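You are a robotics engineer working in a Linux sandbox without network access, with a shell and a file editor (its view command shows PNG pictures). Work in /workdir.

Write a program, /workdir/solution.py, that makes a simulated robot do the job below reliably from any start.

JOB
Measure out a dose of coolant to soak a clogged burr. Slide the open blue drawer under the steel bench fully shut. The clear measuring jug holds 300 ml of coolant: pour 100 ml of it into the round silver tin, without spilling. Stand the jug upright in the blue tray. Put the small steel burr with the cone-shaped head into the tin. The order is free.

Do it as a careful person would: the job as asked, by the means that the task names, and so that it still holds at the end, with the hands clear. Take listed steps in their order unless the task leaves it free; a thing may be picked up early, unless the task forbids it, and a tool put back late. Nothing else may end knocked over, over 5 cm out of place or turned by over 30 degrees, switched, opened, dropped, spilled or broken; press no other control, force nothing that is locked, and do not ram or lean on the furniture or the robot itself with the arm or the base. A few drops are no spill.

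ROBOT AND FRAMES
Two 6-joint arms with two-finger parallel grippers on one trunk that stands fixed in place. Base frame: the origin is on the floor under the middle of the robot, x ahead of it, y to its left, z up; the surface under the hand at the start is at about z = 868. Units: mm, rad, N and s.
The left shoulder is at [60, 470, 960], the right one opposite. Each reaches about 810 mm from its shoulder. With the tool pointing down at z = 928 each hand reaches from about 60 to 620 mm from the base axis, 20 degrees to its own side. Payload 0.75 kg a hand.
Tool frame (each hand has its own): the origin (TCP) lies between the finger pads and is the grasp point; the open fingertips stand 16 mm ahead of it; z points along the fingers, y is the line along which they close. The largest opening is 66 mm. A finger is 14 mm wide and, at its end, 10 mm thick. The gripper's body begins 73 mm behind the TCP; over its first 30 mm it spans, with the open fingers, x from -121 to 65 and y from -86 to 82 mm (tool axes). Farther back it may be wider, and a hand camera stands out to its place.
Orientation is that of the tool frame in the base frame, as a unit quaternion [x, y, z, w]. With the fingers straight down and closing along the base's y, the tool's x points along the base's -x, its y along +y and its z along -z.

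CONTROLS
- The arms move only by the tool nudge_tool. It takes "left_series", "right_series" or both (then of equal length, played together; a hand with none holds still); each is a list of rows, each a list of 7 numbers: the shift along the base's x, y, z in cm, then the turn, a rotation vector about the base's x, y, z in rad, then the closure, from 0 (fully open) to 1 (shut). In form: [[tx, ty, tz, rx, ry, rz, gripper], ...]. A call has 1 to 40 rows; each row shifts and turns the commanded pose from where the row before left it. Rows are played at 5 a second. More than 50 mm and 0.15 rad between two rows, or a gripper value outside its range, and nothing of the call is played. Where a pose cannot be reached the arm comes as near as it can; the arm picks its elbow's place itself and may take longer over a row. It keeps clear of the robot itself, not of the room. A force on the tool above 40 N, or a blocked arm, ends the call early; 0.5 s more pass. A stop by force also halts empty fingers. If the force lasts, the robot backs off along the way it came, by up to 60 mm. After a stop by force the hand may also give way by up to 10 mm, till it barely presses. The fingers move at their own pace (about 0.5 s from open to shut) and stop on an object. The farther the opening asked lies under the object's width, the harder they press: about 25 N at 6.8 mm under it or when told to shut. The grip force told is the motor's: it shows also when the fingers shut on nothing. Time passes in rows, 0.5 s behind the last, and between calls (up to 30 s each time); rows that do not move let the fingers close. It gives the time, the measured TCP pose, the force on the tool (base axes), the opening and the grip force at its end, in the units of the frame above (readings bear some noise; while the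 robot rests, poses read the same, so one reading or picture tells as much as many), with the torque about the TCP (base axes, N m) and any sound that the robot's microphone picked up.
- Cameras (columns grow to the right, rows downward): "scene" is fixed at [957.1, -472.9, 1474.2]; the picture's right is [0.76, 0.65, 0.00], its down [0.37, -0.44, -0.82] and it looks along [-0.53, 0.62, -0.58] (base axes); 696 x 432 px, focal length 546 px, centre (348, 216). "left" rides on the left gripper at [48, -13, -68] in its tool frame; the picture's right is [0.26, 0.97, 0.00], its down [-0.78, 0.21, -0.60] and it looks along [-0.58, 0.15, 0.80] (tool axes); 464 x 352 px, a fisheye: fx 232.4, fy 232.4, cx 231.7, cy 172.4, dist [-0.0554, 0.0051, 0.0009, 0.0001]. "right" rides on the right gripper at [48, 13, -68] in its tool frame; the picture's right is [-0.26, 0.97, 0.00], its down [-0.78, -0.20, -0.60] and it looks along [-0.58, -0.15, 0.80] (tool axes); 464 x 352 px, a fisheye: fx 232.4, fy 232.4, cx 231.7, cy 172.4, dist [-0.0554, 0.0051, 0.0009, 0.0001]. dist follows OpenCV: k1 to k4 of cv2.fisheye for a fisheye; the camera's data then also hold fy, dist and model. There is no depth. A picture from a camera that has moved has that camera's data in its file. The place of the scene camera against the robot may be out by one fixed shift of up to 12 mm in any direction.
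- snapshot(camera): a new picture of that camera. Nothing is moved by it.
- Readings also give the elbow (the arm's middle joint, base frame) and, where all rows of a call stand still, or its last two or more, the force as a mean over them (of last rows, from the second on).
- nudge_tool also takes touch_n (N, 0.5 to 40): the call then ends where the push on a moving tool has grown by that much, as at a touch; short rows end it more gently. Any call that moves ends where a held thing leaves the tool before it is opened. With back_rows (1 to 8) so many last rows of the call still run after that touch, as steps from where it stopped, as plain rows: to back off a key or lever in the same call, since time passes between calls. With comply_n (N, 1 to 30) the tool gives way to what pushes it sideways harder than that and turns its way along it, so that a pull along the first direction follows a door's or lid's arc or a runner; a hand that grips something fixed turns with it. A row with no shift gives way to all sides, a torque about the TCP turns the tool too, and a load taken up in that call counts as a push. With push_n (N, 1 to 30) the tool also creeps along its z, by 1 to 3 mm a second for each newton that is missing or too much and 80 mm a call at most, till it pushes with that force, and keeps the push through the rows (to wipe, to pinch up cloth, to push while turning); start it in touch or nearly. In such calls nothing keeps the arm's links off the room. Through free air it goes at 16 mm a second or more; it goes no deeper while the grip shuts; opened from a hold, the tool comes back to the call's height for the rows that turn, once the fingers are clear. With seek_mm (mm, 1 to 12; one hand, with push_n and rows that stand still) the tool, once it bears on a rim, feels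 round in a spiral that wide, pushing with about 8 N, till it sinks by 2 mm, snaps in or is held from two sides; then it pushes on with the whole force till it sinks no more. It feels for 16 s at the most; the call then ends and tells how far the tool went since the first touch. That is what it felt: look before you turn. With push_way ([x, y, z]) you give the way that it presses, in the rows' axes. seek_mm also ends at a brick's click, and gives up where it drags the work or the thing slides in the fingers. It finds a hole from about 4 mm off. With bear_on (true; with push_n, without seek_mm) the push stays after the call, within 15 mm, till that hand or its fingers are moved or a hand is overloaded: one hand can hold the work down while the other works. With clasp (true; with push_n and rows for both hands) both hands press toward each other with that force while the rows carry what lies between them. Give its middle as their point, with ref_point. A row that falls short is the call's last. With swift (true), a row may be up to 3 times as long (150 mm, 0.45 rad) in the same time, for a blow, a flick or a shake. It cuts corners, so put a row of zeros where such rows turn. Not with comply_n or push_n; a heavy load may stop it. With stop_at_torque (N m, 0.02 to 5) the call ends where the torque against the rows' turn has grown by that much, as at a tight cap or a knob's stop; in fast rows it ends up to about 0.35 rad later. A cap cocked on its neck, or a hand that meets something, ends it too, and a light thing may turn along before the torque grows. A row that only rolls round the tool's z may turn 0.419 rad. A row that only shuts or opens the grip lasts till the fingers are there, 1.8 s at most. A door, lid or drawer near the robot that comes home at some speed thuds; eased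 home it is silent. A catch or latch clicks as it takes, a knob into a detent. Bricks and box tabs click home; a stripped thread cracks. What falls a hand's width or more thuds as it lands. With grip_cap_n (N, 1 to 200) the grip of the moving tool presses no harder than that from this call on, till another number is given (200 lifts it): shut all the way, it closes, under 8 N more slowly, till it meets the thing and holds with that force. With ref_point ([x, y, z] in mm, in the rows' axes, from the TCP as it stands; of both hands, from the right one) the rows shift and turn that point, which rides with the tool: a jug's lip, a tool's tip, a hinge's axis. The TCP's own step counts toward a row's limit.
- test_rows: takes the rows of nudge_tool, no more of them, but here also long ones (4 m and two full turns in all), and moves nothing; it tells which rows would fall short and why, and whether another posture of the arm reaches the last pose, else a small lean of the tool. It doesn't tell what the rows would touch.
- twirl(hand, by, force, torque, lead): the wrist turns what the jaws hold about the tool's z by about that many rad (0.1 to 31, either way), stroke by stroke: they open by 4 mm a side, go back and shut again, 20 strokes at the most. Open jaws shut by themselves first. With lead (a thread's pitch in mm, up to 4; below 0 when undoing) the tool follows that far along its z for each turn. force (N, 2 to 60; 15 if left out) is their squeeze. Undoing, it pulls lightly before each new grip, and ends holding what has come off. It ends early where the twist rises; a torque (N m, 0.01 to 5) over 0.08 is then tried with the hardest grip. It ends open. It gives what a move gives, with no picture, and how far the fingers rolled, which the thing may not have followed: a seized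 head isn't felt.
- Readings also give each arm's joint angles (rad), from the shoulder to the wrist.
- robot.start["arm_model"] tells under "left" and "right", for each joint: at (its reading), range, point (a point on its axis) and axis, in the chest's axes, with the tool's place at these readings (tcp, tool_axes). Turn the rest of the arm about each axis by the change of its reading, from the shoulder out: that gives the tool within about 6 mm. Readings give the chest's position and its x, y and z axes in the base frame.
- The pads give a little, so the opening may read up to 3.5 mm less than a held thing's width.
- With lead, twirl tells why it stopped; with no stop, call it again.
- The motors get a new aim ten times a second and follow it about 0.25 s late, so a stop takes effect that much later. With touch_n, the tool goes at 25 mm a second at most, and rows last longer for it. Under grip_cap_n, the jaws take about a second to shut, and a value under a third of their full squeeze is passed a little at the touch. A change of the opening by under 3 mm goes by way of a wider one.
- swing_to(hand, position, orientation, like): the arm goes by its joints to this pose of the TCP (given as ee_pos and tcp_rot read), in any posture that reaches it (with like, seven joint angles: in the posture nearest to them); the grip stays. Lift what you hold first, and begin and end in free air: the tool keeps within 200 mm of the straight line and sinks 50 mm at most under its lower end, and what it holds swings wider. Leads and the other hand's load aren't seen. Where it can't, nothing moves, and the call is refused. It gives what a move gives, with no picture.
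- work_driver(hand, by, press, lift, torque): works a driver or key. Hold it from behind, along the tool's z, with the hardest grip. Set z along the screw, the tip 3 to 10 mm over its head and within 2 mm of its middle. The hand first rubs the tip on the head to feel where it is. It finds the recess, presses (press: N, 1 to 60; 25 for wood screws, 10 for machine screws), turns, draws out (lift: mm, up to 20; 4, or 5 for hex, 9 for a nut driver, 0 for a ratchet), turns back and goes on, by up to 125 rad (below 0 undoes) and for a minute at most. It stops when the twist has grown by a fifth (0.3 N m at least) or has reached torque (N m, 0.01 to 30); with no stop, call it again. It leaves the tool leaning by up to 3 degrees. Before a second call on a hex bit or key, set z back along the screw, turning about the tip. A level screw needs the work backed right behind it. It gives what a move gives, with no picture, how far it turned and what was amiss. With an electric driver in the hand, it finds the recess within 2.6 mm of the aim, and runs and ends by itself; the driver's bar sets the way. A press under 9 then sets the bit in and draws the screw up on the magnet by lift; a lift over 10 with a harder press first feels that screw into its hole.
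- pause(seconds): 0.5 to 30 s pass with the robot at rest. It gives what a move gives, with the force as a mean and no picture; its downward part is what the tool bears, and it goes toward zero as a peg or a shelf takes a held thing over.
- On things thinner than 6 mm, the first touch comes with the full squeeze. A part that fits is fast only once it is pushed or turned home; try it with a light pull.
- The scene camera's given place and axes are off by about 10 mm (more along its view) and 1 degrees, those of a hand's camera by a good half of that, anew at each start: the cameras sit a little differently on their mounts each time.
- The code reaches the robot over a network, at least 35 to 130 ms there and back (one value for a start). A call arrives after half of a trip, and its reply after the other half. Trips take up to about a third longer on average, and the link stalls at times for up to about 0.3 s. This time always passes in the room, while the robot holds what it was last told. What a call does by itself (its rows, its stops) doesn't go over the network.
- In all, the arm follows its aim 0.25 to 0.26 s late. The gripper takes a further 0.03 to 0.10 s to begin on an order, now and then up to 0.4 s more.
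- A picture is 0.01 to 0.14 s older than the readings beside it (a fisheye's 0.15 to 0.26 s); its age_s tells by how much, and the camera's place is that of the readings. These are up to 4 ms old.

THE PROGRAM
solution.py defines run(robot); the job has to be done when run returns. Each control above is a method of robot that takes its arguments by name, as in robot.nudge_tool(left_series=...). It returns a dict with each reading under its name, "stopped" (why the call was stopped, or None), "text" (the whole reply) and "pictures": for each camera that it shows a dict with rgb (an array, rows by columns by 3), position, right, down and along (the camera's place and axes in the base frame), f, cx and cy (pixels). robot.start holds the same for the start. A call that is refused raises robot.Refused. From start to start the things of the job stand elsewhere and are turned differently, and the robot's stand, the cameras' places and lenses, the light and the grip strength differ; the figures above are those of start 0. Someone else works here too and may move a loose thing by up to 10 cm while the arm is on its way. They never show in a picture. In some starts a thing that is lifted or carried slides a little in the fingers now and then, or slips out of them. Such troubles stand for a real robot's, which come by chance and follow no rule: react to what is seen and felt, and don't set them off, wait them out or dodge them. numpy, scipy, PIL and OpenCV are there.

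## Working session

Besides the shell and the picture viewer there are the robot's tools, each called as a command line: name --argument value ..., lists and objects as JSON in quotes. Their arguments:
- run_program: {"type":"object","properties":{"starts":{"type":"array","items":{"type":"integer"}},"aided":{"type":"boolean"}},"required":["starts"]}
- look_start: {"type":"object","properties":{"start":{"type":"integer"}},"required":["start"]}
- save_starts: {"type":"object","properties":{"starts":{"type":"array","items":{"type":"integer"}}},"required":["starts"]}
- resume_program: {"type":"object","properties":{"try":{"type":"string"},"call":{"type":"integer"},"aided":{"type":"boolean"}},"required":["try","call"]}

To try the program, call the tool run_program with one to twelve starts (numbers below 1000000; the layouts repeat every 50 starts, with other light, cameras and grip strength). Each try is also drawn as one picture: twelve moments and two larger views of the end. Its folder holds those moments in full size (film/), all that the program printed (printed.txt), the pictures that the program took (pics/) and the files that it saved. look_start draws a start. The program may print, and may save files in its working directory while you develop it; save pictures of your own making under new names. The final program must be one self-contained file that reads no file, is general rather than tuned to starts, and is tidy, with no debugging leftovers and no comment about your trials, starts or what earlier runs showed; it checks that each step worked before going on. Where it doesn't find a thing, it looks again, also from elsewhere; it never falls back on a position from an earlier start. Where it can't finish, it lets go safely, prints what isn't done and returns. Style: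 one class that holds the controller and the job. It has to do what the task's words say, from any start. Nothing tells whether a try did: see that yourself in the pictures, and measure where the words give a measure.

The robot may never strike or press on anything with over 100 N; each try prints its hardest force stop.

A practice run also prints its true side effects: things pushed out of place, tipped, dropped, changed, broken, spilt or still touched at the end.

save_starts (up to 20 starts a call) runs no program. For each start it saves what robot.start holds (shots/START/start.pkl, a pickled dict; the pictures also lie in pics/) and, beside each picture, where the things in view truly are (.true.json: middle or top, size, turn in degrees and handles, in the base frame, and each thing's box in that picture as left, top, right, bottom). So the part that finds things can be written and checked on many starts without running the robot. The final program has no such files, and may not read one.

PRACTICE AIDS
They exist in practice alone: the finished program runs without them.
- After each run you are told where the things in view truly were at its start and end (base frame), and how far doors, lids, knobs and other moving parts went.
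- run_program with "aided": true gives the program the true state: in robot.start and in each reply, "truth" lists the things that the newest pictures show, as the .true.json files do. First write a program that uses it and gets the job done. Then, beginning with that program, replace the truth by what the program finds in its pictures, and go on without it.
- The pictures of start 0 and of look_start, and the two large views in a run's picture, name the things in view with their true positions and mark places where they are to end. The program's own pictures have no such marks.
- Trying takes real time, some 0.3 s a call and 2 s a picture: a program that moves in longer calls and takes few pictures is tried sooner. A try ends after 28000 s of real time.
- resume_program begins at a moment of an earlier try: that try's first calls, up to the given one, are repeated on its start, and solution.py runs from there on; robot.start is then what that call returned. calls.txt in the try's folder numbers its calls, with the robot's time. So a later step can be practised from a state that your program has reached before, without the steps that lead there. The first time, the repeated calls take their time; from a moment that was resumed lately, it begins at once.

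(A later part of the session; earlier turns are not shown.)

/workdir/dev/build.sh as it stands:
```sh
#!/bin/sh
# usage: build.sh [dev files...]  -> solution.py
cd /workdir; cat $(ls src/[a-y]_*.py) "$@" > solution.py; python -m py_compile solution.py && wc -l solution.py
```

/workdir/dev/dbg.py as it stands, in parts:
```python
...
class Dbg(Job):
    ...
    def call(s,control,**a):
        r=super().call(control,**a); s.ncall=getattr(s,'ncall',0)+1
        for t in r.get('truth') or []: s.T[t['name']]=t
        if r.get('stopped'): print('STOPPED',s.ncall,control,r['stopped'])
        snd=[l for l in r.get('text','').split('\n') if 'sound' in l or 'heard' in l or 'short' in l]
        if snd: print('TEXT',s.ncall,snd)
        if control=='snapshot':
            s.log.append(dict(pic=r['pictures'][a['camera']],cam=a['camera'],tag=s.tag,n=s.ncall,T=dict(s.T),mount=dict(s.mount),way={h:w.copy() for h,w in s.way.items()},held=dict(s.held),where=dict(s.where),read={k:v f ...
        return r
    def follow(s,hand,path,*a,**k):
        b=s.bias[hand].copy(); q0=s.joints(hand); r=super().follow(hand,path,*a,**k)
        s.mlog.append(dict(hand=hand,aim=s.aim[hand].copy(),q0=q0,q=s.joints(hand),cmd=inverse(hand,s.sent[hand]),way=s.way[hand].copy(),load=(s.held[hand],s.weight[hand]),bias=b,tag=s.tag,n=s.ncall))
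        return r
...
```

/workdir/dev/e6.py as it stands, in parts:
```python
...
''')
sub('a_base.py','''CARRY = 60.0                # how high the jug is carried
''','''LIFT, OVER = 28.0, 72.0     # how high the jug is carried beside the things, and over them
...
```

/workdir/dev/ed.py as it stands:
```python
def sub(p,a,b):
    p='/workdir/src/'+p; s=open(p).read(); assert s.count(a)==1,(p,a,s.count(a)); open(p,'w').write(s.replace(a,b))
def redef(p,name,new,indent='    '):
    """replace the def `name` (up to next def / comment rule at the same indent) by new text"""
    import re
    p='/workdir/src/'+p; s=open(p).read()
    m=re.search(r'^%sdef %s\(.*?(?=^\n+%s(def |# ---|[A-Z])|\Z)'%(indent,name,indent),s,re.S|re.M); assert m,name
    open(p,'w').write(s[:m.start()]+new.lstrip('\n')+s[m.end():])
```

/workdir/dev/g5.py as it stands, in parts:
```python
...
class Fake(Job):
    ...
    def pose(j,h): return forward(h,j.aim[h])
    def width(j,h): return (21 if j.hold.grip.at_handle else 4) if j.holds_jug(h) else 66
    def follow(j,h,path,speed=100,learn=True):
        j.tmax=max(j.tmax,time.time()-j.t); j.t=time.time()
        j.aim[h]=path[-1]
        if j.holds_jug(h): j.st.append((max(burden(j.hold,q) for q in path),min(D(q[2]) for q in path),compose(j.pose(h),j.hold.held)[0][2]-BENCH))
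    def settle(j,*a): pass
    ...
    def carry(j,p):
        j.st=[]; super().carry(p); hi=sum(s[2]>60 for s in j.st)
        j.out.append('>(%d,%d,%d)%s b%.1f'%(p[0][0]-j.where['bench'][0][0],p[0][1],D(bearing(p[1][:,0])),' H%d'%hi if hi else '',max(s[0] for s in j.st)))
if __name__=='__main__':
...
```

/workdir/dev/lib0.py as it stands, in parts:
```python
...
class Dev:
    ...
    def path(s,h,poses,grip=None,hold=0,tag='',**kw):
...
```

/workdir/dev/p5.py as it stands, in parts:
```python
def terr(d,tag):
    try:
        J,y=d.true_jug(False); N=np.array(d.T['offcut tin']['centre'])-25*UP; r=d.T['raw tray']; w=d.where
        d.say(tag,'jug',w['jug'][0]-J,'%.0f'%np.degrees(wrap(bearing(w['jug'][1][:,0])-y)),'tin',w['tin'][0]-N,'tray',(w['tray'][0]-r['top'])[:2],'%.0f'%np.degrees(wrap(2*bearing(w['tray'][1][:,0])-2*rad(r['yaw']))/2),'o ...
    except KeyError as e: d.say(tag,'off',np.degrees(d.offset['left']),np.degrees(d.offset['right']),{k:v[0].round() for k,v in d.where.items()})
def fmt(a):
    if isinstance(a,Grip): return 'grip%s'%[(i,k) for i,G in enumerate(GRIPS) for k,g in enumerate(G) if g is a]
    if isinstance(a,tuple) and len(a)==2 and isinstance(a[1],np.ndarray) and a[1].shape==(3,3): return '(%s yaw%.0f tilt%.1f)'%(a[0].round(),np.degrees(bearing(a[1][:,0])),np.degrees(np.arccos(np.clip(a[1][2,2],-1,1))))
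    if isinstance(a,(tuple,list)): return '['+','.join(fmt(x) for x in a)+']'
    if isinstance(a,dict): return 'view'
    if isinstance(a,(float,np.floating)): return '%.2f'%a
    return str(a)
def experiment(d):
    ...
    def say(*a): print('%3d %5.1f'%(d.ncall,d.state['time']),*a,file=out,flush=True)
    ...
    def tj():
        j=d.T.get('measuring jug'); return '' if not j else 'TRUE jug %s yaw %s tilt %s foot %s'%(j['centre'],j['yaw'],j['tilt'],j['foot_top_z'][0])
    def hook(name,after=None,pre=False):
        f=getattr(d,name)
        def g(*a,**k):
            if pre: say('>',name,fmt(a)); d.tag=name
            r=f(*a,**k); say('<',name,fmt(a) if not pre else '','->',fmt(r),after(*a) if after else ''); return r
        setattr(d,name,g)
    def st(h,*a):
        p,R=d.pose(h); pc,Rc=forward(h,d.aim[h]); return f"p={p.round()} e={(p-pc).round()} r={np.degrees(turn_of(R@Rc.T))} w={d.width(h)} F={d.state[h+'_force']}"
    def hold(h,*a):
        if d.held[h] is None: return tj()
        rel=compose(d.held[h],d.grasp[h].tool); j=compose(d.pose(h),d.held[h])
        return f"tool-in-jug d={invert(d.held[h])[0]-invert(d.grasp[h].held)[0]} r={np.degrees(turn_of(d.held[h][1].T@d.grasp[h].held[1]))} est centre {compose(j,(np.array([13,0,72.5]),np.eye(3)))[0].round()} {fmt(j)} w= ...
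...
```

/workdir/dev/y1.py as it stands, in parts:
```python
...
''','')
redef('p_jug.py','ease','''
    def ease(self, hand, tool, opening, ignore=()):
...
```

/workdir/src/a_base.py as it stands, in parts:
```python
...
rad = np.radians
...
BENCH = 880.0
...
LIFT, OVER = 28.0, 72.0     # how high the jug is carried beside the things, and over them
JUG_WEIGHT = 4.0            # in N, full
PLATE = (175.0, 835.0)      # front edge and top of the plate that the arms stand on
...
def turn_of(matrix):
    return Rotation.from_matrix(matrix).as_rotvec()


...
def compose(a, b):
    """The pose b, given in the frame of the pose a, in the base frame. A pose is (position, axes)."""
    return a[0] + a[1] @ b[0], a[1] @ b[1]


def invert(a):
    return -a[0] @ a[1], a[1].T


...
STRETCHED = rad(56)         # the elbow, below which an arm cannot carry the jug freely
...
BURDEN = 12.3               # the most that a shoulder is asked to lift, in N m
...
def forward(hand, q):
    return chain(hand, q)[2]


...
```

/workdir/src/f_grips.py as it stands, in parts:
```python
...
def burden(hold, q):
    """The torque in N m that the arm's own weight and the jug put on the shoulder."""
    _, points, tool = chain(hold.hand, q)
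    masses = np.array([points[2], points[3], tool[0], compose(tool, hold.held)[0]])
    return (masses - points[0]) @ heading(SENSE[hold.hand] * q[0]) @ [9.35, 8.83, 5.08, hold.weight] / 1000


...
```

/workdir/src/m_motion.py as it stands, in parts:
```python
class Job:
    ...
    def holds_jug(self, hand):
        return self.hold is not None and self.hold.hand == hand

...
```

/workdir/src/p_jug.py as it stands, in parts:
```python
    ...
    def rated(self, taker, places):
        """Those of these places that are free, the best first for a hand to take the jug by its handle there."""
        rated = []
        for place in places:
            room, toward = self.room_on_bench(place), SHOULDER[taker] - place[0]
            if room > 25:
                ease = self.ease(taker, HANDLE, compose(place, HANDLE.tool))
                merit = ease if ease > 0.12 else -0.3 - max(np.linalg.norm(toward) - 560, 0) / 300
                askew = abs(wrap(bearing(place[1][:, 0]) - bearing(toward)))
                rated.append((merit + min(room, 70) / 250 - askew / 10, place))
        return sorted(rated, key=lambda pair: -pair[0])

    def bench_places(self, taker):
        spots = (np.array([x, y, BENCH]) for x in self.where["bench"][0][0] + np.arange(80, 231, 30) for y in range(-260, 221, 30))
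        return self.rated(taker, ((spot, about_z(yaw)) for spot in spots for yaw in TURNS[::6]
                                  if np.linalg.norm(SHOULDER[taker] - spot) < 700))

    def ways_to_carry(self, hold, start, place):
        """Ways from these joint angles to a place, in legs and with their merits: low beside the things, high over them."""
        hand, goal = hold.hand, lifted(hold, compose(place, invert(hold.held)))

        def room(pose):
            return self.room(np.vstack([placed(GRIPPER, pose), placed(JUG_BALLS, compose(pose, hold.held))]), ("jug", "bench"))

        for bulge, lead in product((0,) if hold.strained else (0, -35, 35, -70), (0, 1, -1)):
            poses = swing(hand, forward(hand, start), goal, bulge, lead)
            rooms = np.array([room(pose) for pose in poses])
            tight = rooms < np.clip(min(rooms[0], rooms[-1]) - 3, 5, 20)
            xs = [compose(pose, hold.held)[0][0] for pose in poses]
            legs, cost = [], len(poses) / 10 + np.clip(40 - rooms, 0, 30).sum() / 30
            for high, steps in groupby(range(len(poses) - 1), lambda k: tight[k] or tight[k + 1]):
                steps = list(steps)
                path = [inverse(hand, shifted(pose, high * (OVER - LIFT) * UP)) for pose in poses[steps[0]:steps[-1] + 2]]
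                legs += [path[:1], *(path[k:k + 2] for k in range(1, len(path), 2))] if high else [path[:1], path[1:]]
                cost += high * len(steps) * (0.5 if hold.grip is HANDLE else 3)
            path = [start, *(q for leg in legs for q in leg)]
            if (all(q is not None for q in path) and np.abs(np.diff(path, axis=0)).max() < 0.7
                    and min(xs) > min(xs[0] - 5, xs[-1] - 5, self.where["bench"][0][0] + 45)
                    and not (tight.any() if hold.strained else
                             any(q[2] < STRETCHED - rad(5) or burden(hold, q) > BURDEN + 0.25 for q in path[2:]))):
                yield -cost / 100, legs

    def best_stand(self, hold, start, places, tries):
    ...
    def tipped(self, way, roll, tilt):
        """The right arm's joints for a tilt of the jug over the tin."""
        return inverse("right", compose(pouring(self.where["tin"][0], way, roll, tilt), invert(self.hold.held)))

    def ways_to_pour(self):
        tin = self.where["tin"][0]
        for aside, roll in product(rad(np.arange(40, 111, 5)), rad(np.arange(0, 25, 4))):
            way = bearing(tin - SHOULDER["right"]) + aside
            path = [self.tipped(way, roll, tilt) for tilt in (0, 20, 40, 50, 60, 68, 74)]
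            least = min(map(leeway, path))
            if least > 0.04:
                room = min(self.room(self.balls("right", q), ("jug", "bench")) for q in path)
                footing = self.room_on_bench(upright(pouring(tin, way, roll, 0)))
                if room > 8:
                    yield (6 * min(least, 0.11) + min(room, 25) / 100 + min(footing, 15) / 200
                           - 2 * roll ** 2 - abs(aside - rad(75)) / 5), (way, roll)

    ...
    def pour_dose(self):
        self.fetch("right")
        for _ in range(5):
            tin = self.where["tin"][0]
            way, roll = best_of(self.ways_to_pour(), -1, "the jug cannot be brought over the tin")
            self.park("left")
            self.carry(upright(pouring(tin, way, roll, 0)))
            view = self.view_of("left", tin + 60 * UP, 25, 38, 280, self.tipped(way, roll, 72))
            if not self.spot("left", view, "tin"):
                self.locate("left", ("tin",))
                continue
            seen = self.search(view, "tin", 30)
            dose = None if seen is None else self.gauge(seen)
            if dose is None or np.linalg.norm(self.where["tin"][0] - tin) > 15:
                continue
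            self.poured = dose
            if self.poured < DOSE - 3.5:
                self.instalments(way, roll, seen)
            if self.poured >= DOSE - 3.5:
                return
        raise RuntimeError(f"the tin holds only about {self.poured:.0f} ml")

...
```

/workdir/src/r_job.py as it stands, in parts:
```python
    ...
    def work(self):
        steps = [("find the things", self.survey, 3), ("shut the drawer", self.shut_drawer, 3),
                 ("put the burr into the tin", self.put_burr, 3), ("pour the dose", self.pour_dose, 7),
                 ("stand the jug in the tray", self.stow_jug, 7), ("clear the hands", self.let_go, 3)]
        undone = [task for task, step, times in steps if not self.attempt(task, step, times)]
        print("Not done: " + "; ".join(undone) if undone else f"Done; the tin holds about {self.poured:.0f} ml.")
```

View /workdir/dev/a.png

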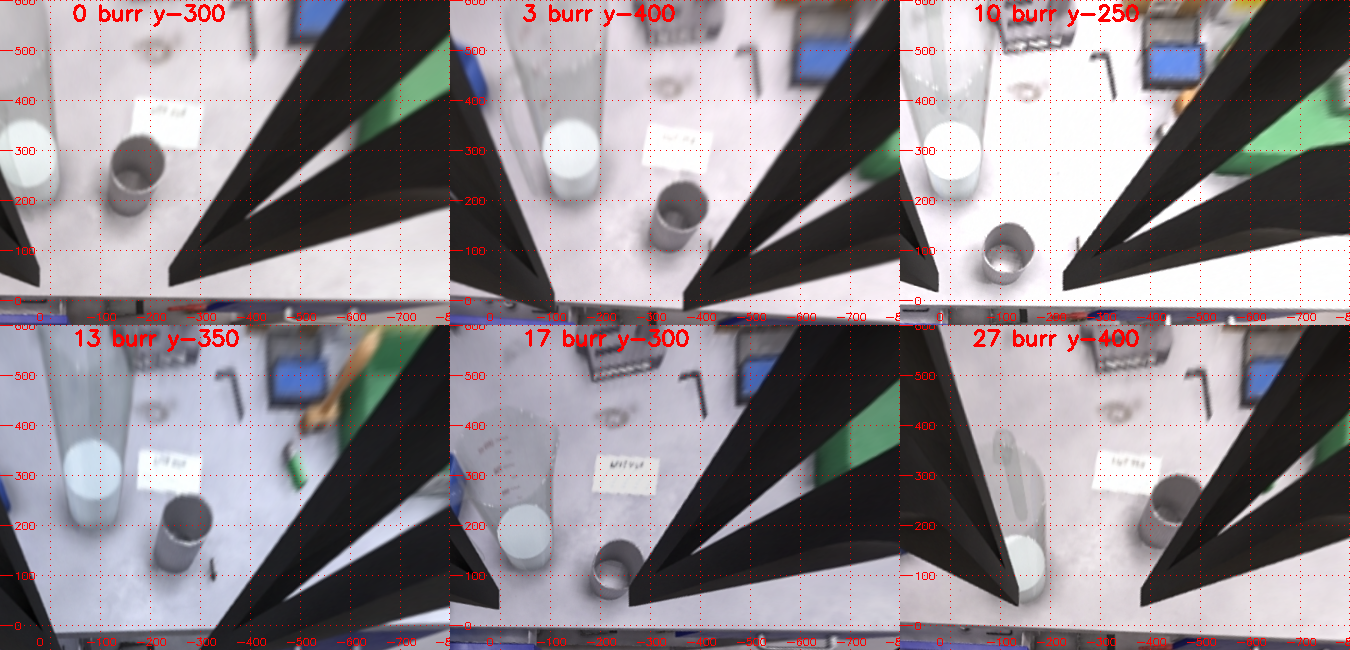

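```bash
cd /workdir/dev; cat > e8.py <<'E'
from ed import *
p='p_jug.py'
sub('a_base.py','''JUG_WEIGHT''','''STRIP = 190.0               # how far from the bench's edge the jug is best kept, short of the things farther back
JUG_WEIGHT''')
sub(p,'''                rated.append((merit + min(room, 70) / 250 - askew / 10, place))
''','''                deep = max(place[0][0] - self.where["bench"][0][0] - STRIP, 0)
                rated.append((merit + min(room, 70) / 250 - askew / 10 - deep / 200, place))
''')
sub(p,'np.arange(80, 231, 30)','np.arange(80, STRIP + 20, 30)')
sub(p,'''            xs = [compose(pose, hold.held)[0][0] for pose in poses]
            legs, cost = [], len(poses) / 10 + np.clip(40 - rooms, 0, 30).sum() / 30
''','''            depths = np.array([compose(pose, hold.held)[0][0] for pose in poses]) - self.where["bench"][0][0]
            legs, cost = [], len(poses) / 10 + np.clip(40 - rooms, 0, 30).sum() / 30 + max(depths.max() - STRIP - 100, 0) / 5
''')
sub(p,'''            if (all(q is not None for q in path) and np.abs(np.diff(path, axis=0)).max() < 0.7
                    and min(xs) > min(xs[0] - 5, xs[-1] - 5, self.where["bench"][0][0] + 45)
                    and not (tight.any() if hold.strained else
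                             any(q[2] < STRETCHED - rad(5) or burden(hold, q) > BURDEN + 0.25 for q in path[2:]))):
                yield -cost / 100, legs
''','''            if (any(q is None for q in path) or np.abs(np.diff(path, axis=0)).max() > 0.7
                    or depths.min() < min(depths[0] - 5, depths[-1] - 5, 45) or (hold.strained and tight.any())):
                continue
            strain = 0 if hold.strained else max(max(burden(hold, q) - BURDEN, 4 * (STRETCHED - q[2])) for q in path[1:])
            if strain < 0.4:
                yield -(cost + 20 * max(strain + 0.4, 0)) / 100, legs
''')
sub(p,'for tilt in (0, 20, 40, 50, 60, 68, 74)]','for tilt in (0, 20, 40, 50, 60, 70)]')
sub(p,'- 2 * roll ** 2 - abs(aside - rad(75)) / 5)','- 2 * roll ** 2 - abs(aside - rad(70)) / 8)')
sub(p,'self.tipped(way, roll, 72))','self.tipped(way, roll, 70))')
E
python e8.py; python - <<'E'
s=open('g5.py').read()
s=s.replace("compose(j.pose(h),j.hold.held)[0][2]-BENCH))","compose(j.pose(h),j.hold.held)[0][2]-BENCH,max((compose(forward(h,q),j.hold.held)[0][0]-j.where['bench'][0][0],compose(forward(h,q),j.hold.held)[0][1]) for q in path)))")
s=s.replace("max(s[0] for s in j.st)))","max(s[0] for s in j.st))+(' X%d,%d'%max(s[3] for s in j.st) if max(s[3] for s in j.st)[0]>300 else ''))")
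open('g5.py','w').write(s)
E
(python g5.py $(seq 0 19) > /tmp/a.txt 2>&1 &  python g5.py $(seq 20 39) > /tmp/b.txt 2>&1; wait); cat /tmp/a.txt /tmp/b.txt | sed 's/) H[0-9]* b[0-9.]*\( X[0-9,-]*\)\? room/) r/' | cut -c1-260
```

```text
0 L0h* 12.6/65 >(112,-30,178) b12.7 R0h 11.3/79 >(197,-275,-96) H10 b11.2 POUR 70/20 q62 >(110,10,180) H9 b11.3 L0h 11.0/75 >(278,328,-165) r61 3s/1
1 R1r* 13.0/52 >(188,-394,-124) b13.3 X328,-199 R0h 8.5/109 >(77,-384,-79) b9.3 POUR 70/0 q83 >(110,-50,168) H5 b10.8 L0h 11.7/70 >(162,183,-169) r61 8s/5
2 R1r 10.9/76 >(80,-140,156) b10.9 R0h 9.9/89 >(160,-350,-100) H12 b10.1 POUR 60/8 q61 >(110,10,180) H8 b11.3 L0h 11.0/75 >(226,321,-143) r61 9s/6
3 R2r* 12.8/62 >(148,-132,-167) b13.0 R0h 10.1/102 >(132,-439,-100) H8 b10.0 POUR 70/8 q63 >(110,10,180) H7 b11.9 X328,-357 L0h 11.7/68 >(263,243,-169) r61 4s/1
4 R2r 12.0/71 >(170,-110,168) b12.0 R0h 11.1/82 >(163,-405,-91) H9 b11.0 POUR 70/4 q63 >(110,-20,180) H6 b11.5 X303,-134 L0h 11.7/65 >(209,234,-141) r61 6s/2
5 R0h 11.1/91 >(84,-338,-78) H3 b11.8 POUR 70/0 q62 >(80,-20,180) H2 b11.6 X321,-234 L0h 11.9/62 >(202,274,-178) r60 2s/1
6 R3r* 13.9/45 >(142,-291,-109) b14.2 X302,-128 R0h 9.5/99 >(90,-237,-102) b9.4 POUR 55/16 q61 >(110,40,-167) H5 b11.9 L0h 11.7/62 >(171,370,115) r68 5s/3
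7 R0h 12.2/76 >(151,-346,-84) H3 b12.1 X340,-250 POUR 70/4 q63 >(110,-20,180) H6 b11.5 L0h 11.7/65 >(231,233,124) r61 3s/1
8 R1r* 12.3/62 >(175,-451,-107) b12.6 R0h 10.8/76 >(137,-342,-94) b10.7 POUR 70/12 q61 >(110,40,-167) H3 b11.9 X329,-233 L0h 11.7/62 >(281,347,-154) r68 7s/4
9 R2r* 13.8/42 >(197,-406,-113) b14.1 X340,-209 R0h 10.7/82 >(160,-356,-116) b10.6 POUR 60/20 q60 >(80,10,180) H6 b11.5 L0h 11.3/73 >(167,250,176) r61 6s/3
10 R3r* 13.7/50 >(157,-244,-94) b13.9 X312,-90 R0h 9.7/94 >(111,-215,-78) b9.6 POUR 65/8 q60 >(110,70,-167) b11.9 X313,-120 L0h 10.5/80 >(188,379,149) r68 9s/5
11 R1r* 12.4/62 >(117,-469,-104) b12.7 R0h 9.7/87 >(126,-389,-100) b9.6 POUR 65/8 q61 >(80,10,180) H5 b11.5 X335,-309 L0h 11.3/73 >(179,317,-170) r61 9s/6
12 R0h 11.8/72 >(190,-322,-96) H9 b11.8 POUR 70/16 q64 >(110,-20,180) H9 b10.7 L0h 11.7/65 >(203,219,-172) r68 3s/1
13 R3r* 13.9/45 >(136,-453,-123) b14.2 X313,-233 R0h 10.0/91 >(130,-394,-110) b10.3 POUR 70/20 q61 >(80,40,-144) H7 b11.4 L1r 11.6/64 >(80,100,-167) b11.5 L0h 10.9/77 >(277,223,174) r47 7s/2
14 L0h* 12.5/65 >(107,-27,179) b13.5 R0h 11.3/80 >(167,-448,-102) H9 b11.2 POUR 65/4 q61 >(110,10,180) H8 b11.5 L0h 11.0/75 >(160,276,-155) r61 4s/1
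15 R0h 12.2/67 >(106,-362,-79) H5 b12.1 POUR 70/0 q74 >(110,-50,168) H5 b11.5 L0h 11.7/70 >(193,244,-153) r61 2s/1
16 R2r 12.3/69 >(140,-260,-84) b12.2 R0h 9.8/88 >(88,-241,-64) b9.8 POUR 70/0 q63 >(110,10,180) H5 b11.9 L0h 11.0/75 >(212,289,117) r61 8s/4
17 L0h 11.0/95 >(110,10,180) b11.2 R0h 11.5/75 >(132,-309,-70) H6 b11.5 POUR 70/0 q75 >(140,10,180) H5 b11.6 L0h 10.8/78 >(168,272,-162) r61 4s/1
18 L0h 10.5/97 >(80,10,180) b11.1 R0h 11.7/73 >(182,-487,-106) H8 b11.7 POUR 70/8 q63 >(110,10,180) H8 b11.3 L0h 11.0/75 >(204,328,-180) r68 6s/2
19 R3r* 14.1/38 >(96,16,-148) b14.4 X303,18 R0h 10.7/96 >(169,-232,-91) H10 b11.3 POUR 70/20 q64 >(110,40,-167) H9 b11.3 L0h 11.1/70 >(207,382,-166) r68 5s/2
20 R0h 10.8/90 >(124,-344,-105) H7 b10.7 POUR 60/12 q61 >(80,10,180) H8 b11.5 L0h 11.3/73 >(254,232,125) r61 3s/1
21 L0h 12.0/73 >(80,-20,180) b11.9 R0h 11.0/82 >(96,-273,-68) H5 b12.0 POUR 70/0 q66 >(110,-20,180) H5 b11.4 L0h 11.7/65 >(239,258,-173) r68 4s/1
22 R2r 12.0/71 >(110,-50,-167) b11.9 R0h 10.9/91 >(102,-334,-83) H6 b11.8 X300,-239 POUR 70/4 q61 >(110,40,-167) H3 b11.9 L0h 11.7/62 >(243,316,121) r68 5s/1
23 R0h 11.1/74 >(171,-341,-104) H9 b11.1 POUR 60/12 q62 >(140,10,180) H7 b11.7 L0h 11.4/71 >(307,325,138) r68 3s/1
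24 R2r* 14.1/36 >(121,-20,-125) b14.3 R0h 11.1/93 >(113,-341,-94) H8 b11.9 POUR 65/8 q61 >(80,40,-167) H3 b11.5 X309,-234 L0h 11.3/67 >(329,261,146) r46 7s/3
25 R1r 11.2/73 >(110,-80,-167) b11.3 R0h 10.4/97 >(117,-351,-90) H6 b12.0 POUR 70/8 q63 >(80,10,180) H3 b11.7 X335,-260 L0h 11.3/73 >(159,292,120) r68 5s/2
26 R1r* 12.5/48 >(122,-55,-171) b13.5 R0h 11.2/88 >(127,-331,-98) H8 b11.4 POUR 65/12 q61 >(80,10,180) H8 b11.5 L0h 11.3/73 >(260,210,114) r60 10s/7
27 R1r 9.5/96 >(110,-230,-96) b9.4 R0h 8.4/108 >(165,-507,-110) H5 b9.4 POUR 65/4 q61 >(80,-50,168) H9 b10.4 L0h 11.4/74 >(232,215,110) r68 7s/3
28 R0h 10.9/89 >(156,-340,-114) H9 b10.8 POUR 60/20 q60 >(80,10,180) H9 b11.5 L0h 11.3/73 >(179,241,-148) r60 2s/1
29 R1r 11.5/74 >(80,-170,156) b11.5 R0h 10.0/90 >(180,-348,-109) H10 b10.1 POUR 70/24 q64 >(80,10,180) H10 b11.5 L0h 11.3/73 >(175,304,132) r67 5s/2
30 L0h* 12.7/75 >(103,-12,176) b12.9 R0h 11.7/72 >(199,-351,-100) H8 b11.7 POUR 70/16 q63 >(110,10,180) H8 b11.3 L0h 11.0/75 >(204,399,135) r68 4s/1
31 R1r 11.6/72 >(110,-50,-23) b11.6 R1r 10.9/76 >(80,-110,-108) b10.9 R0h 8.4/116 >(181,-324,-92) H6 b10.0 POUR 70/12 q61 >(110,-20,180) H8 b10.7 L0h 11.7/65 >(290,260,110) r61 18s/11
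32 R0h 10.2/98 >(190,-411,-116) H8 b10.1 POUR 70/24 q64 >(80,-20,180) H6 b10.9 L0h 11.9/62 >(171,282,-163) r68 2s/1
33 R0h 11.9/74 >(94,-332,-88) H8 b11.9 POUR 65/4 q62 >(80,10,180) H3 b11.5 X320,-249 L0h 11.3/73 >(212,200,138) r61 3s/1
34 R1r 10.2/87 >(110,-110,-72) b10.2 R0h 11.0/76 >(96,-428,-87) H7 b11.2 POUR 70/0 q80 >(110,-20,180) H5 b11.2 L0h 11.7/65 >(286,234,-175) r68 7s/3
35 R0h 10.7/91 >(162,-371,-87) H6 b11.6 POUR 70/4 q61 >(110,-50,168) H8 b11.0 L0h 11.7/70 >(228,252,-141) r60 3s/1
36 R3r* 14.4/30 >(135,-54,-121) b14.7 X334,-74 R0h 11.0/94 >(108,-379,-94) H4 b11.7 POUR 65/4 q61 >(80,10,180) H3 b11.5 X333,-288 L0h 11.3/73 >(252,286,178) r68 4s/1
37 L0h* 14.1/43 >(148,-47,-178) b14.2 R0h 11.3/83 >(138,-338,-82) H6 b11.9 POUR 70/4 q66 >(110,10,180) H5 b11.9 L0h 11.0/75 >(229,260,-175) r61 4s/1
38 R1r 11.2/78 >(80,-200,-96) b11.1 R0h 7.9/114 >(173,-416,-109) H4 b8.9 POUR 60/8 q61 >(110,10,180) H7 b11.3 L0h 11.0/75 >(236,285,-159) r68 6s/3
39 R1r 11.2/76 >(110,-200,144) b11.2 R0h 9.8/88 >(183,-455,-108) H11 b9.8 POUR 65/8 q60 >(110,10,180) H7 b11.3 L0h 11.0/75 >(279,256,177) r68 7s/3
```

```bash
cd /workdir/dev; df -h /workdir | tail -1; python - <<'E'
s=open('dbg.py').read()
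s=s.replace("held=dict(s.held),","hold=s.hold and (s.hold.hand,s.hold.held,s.hold.grip.held),")
s=s.replace("load=(s.held[hand],s.weight[hand])","load=(s.hold.held,s.hold.weight) if s.holds_jug(hand) else (None,0.)")
open('dbg.py','w').write(s)
s=open('p5.py').read()
i=s.index('    def hold(h,*a):'); 
s=s[:i]+'''    def hold(*a):
        H=d.hold
        if H is None: return tj()
        j=compose(d.pose(H.hand),H.held)
        return f"sc={d.sc:.2f} slid d={invert(H.held)[0]-invert(H.grip.held)[0]} r={np.degrees(turn_of(H.held[1].T@H.grip.held[1]))} est {compose(j,(np.array([13,0,72.5]),np.eye(3)))[0].round()} {fmt(j)} w={d.width(H.hand)} b={burden(H,d.aim[H.hand]):.1f}{'*' if H.strained else ''} q3={np.degrees(d.aim[H.hand][2]):.0f} F={d.state[H.hand+'_force']} "+tj()
    d.sc=0; fh=find_held
    def fh2(*a):
        r=fh(*a); d.sc=r[1]; return r
    globals()['find_held']=fh2
    for n in ('shut_drawer','put_burr','pour_dose','stow_jug','let_go','take_burr','drop_burr','push_drawer','instalments','stand_for','stand_down','carry','recover'): hook(n,pre=True)
    hook('survey',lambda:terr(d,'survey'),True); hook('locate',lambda *a:terr(d,'locate')); hook('locate_tray',lambda *a:terr(d,'tray'))
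    hook('take_jug',hold,True); hook('put_jug',hold,True); hook('see_hold',hold); hook('release')
    hook('move',st); hook('reach',lambda h,*a:st(h)+' q3=%.0f'%np.degrees(d.aim[h][2])); hook('set_grip',st); hook('gauge',hold)
    for n in ('see_drawer','burr_in','burr_lies_in_tin','best_grip','spot','jug_in_tray','last_look','tray_from_scene','tip'): hook(n)
    t0=time.time(); d.work()
    tr=open('trace.txt').read().split('\\n'); print(len(tr),'trace lines; calls',d.ncall,'pics',len(d.log),'real %.0f s'%(time.time()-t0))
'''
s=s.replace("""            r=f(*a,**k); say(""","""            try: r=f(*a,**k)
            except RuntimeError as e: say('!',name,e,after(*a) if after else ''); raise
            say(""")
s=s.replace("'TRUE jug %s yaw %s tilt %s foot %s'","'TRUE %s y%s t%s f%s'")
open('p5.py','w').write(s)
E
cd ..; dev/build.sh dev/dbg.py dev/p5.py
```

```text
/dev/vda        252G  2.0G   80G   3% /
1723 solution.py
```

run_program --starts '[10,7,1,9]' --aided true

```text
start 10: the program ran to its end; ended at 464 s after 289 calls; force stops 0; side effects: none; picture: runs/023_start10/film.png
truly, at the start (base frame, mm): left bench drawer middle [441.0, 250.0, 780.0], slid to 60.0 (shut 0.0, open 360.0); measuring jug middle [622.0, 3.0, 952.0], turned 12.0 degrees; offcut tin middle [433.0, -99.0, 905.0], turned -2.0 degrees; raw tray top [545.0, 379.0, 884.0], turned 149.0 degrees; cone burr middle [463.0, -250.0, 885.0], turned -90.0 degrees; blue parts tray middle [545.0, 379.0, 900.0], turned 149.0 degrees; hex key middle [390.0, 120.0, 751.0], turned -90.0 degrees
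truly, at the end (base frame, mm): left bench drawer middle [501.0, 250.0, 780.0], slid to -0.0 (shut 0.0, open 360.0); measuring jug middle [560.0, 378.0, 956.0], turned 141.0 degrees; offcut tin middle [433.0, -99.0, 905.0], turned -2.0 degrees; raw tray top [545.0, 379.0, 884.0], turned 149.0 degrees; blue parts tray middle [545.0, 379.0, 900.0], turned 149.0 degrees; right bench drawer middle [500.0, -610.0, 780.0], slid to 0.0 (shut 0.0, open 360.0); plug gauge middle [670.0, -425.0, 887.0], turned -70.0 degrees
truly, parts that move: left bench drawer slides from 0 (shut) to 360 (open) mm: 60 at the start, -0 to 60 on the way, -0 at the end; right bench drawer slides from 0 (shut) to 360 (open) mm: 0 at the start, 0 to 0 on the way, 0 at the end; bleed button slides from 0 (shut) to 4 (open) mm: -0 at the start, -0 to -0 on the way, -0 at the end; near spindle switch turns from 0 (shut) to 80 (open) degrees: 0 at the start, 0 to 0 on the way, 0 at the end
Done; the tin holds about 103 ml.
258 trace lines; calls 289 pics 90 real 1024 s

start 7: the program ran to its end; ended at 457 s after 294 calls; force stops 0; side effects: none; picture: runs/023_start7/film.png
truly, at the start (base frame, mm): left bench drawer middle [441.0, 200.0, 780.0], slid to 60.0 (shut 0.0, open 360.0); measuring jug middle [564.0, -36.0, 952.0], turned -167.0 degrees; offcut tin middle [492.0, -226.0, 905.0], turned -5.0 degrees; raw tray top [584.0, 293.0, 884.0], turned -86.0 degrees; cone burr middle [463.0, -300.0, 885.0], turned -90.0 degrees; hex key middle [390.0, 70.0, 751.0], turned -90.0 degrees; blue parts tray middle [584.0, 293.0, 900.0], turned -86.0 degrees
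truly, at the end (base frame, mm): left bench drawer middle [501.0, 200.0, 780.0], slid to -0.0 (shut 0.0, open 360.0); measuring jug middle [582.0, 265.0, 956.0], turned 125.0 degrees; offcut tin middle [492.0, -227.0, 905.0], turned -5.0 degrees; raw tray top [584.0, 293.0, 884.0], turned -86.0 degrees; blue parts tray middle [584.0, 293.0, 900.0], turned -86.0 degrees; plug gauge middle [670.0, -475.0, 887.0], turned -70.0 degrees; right bench drawer middle [501.0, -660.0, 780.0], slid to 0.0 (shut 0.0, open 360.0)
truly, parts that move: left bench drawer slides from 0 (shut) to 360 (open) mm: 60 at the start, -0 to 60 on the way, -0 at the end; right bench drawer slides from 0 (shut) to 360 (open) mm: 0 at the start, 0 to 0 on the way, 0 at the end; bleed button slides from 0 (shut) to 4 (open) mm: -0 at the start, -0 to -0 on the way, -0 at the end; main air valve turns from 0 (shut) to 90 (open) degrees: 0 at the start, 0 to 0 on the way, 0 at the end
Done; the tin holds about 104 ml.
255 trace lines; calls 294 pics 91 real 1009 s

start 1: the program ran to its end; ended at 434 s after 284 calls; force stops 0; side effects: none; picture: runs/023_start1/film.png
truly, at the start (base frame, mm): left bench drawer middle [441.0, 150.0, 780.0], slid to 60.0 (shut 0.0, open 360.0); measuring jug middle [629.0, -96.0, 952.0], turned -2.0 degrees; offcut tin middle [413.0, -264.0, 905.0], turned 173.0 degrees; raw tray top [519.0, 183.0, 884.0], turned 161.0 degrees; cone burr middle [463.0, -350.0, 885.0], turned -90.0 degrees; blue parts tray middle [519.0, 183.0, 900.0], turned 161.0 degrees; hex key middle [390.0, 20.0, 751.0], turned -90.0 degrees
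truly, at the end (base frame, mm): left bench drawer middle [501.0, 150.0, 780.0], slid to -0.0 (shut 0.0, open 360.0); measuring jug middle [520.0, 185.0, 956.0], turned -168.0 degrees; offcut tin middle [413.0, -264.0, 905.0], turned 173.0 degrees; raw tray top [522.0, 190.0, 884.0], turned 163.0 degrees; blue parts tray middle [522.0, 190.0, 900.0], turned 163.0 degrees; plug gauge middle [670.0, -525.0, 887.0], turned -70.0 degrees
truly, parts that move: left bench drawer slides from 0 (shut) to 360 (open) mm: 60 at the start, -0 to 60 on the way, -0 at the end; right bench drawer slides from 0 (shut) to 360 (open) mm: 0 at the start, 0 to 0 on the way, 0 at the end; bleed button slides from 0 (shut) to 4 (open) mm: -0 at the start, -0 to -0 on the way, -0 at the end; near spindle switch turns from 0 (shut) to 80 (open) degrees: 0 at the start, 0 to 0 on the way, 0 at the end
Done; the tin holds about 100 ml.
251 trace lines; calls 284 pics 82 real 1032 s

start 9: the program ran to its end; ended at 483 s after 292 calls; force stops 2, the hardest at 40 N; side effects: none; picture: runs/023_start9/film.png
truly, at the start (base frame, mm): left bench drawer middle [491.0, 200.0, 780.0], slid to 60.0 (shut 0.0, open 360.0); measuring jug middle [671.0, -66.0, 952.0], turned 5.0 degrees; offcut tin middle [598.0, -239.0, 905.0], turned -3.0 degrees; raw tray top [574.0, 250.0, 884.0], turned 146.0 degrees; cone burr middle [513.0, -300.0, 885.0], turned -90.0 degrees; hex key middle [440.0, 70.0, 751.0], turned -90.0 degrees; blue parts tray middle [574.0, 250.0, 900.0], turned 146.0 degrees
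truly, at the end (base frame, mm): left bench drawer middle [551.0, 200.0, 780.0], slid to -0.0 (shut 0.0, open 360.0); measuring jug middle [563.0, 240.0, 956.0], turned 177.0 degrees; offcut tin middle [617.0, -324.0, 905.0], turned -2.0 degrees; raw tray top [574.0, 250.0, 884.0], turned 146.0 degrees; blue parts tray middle [574.0, 250.0, 900.0], turned 146.0 degrees
truly, parts that move: left bench drawer slides from 0 (shut) to 360 (open) mm: 60 at the start, -0 to 60 on the way, -0 at the end; right bench drawer slides from 0 (shut) to 360 (open) mm: 0 at the start, 0 to 0 on the way, 0 at the end; near spindle switch turns from 0 (shut) to 80 (open) degrees: 0 at the start, 0 to 0 on the way, 0 at the end; far spindle switch turns from 0 (shut) to 80 (open) degrees: 0 at the start, 0 to 0 on the way, 0 at the end
STOPPED 89 nudge_tool stopped in row 13 (right hand): the force on the tool passed its limit at 40 N (the readings are from after the stop); the commanded pose is now the measured one
STOPPED 92 nudge_tool stopped in row 25 (right hand): the force on the tool passed its limit at 40 N (the readings are from after the stop); the commanded pose is now the measured one
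Done; the tin holds about 104 ml.
258 trace lines; calls 292 pics 93 real 1084 s
```

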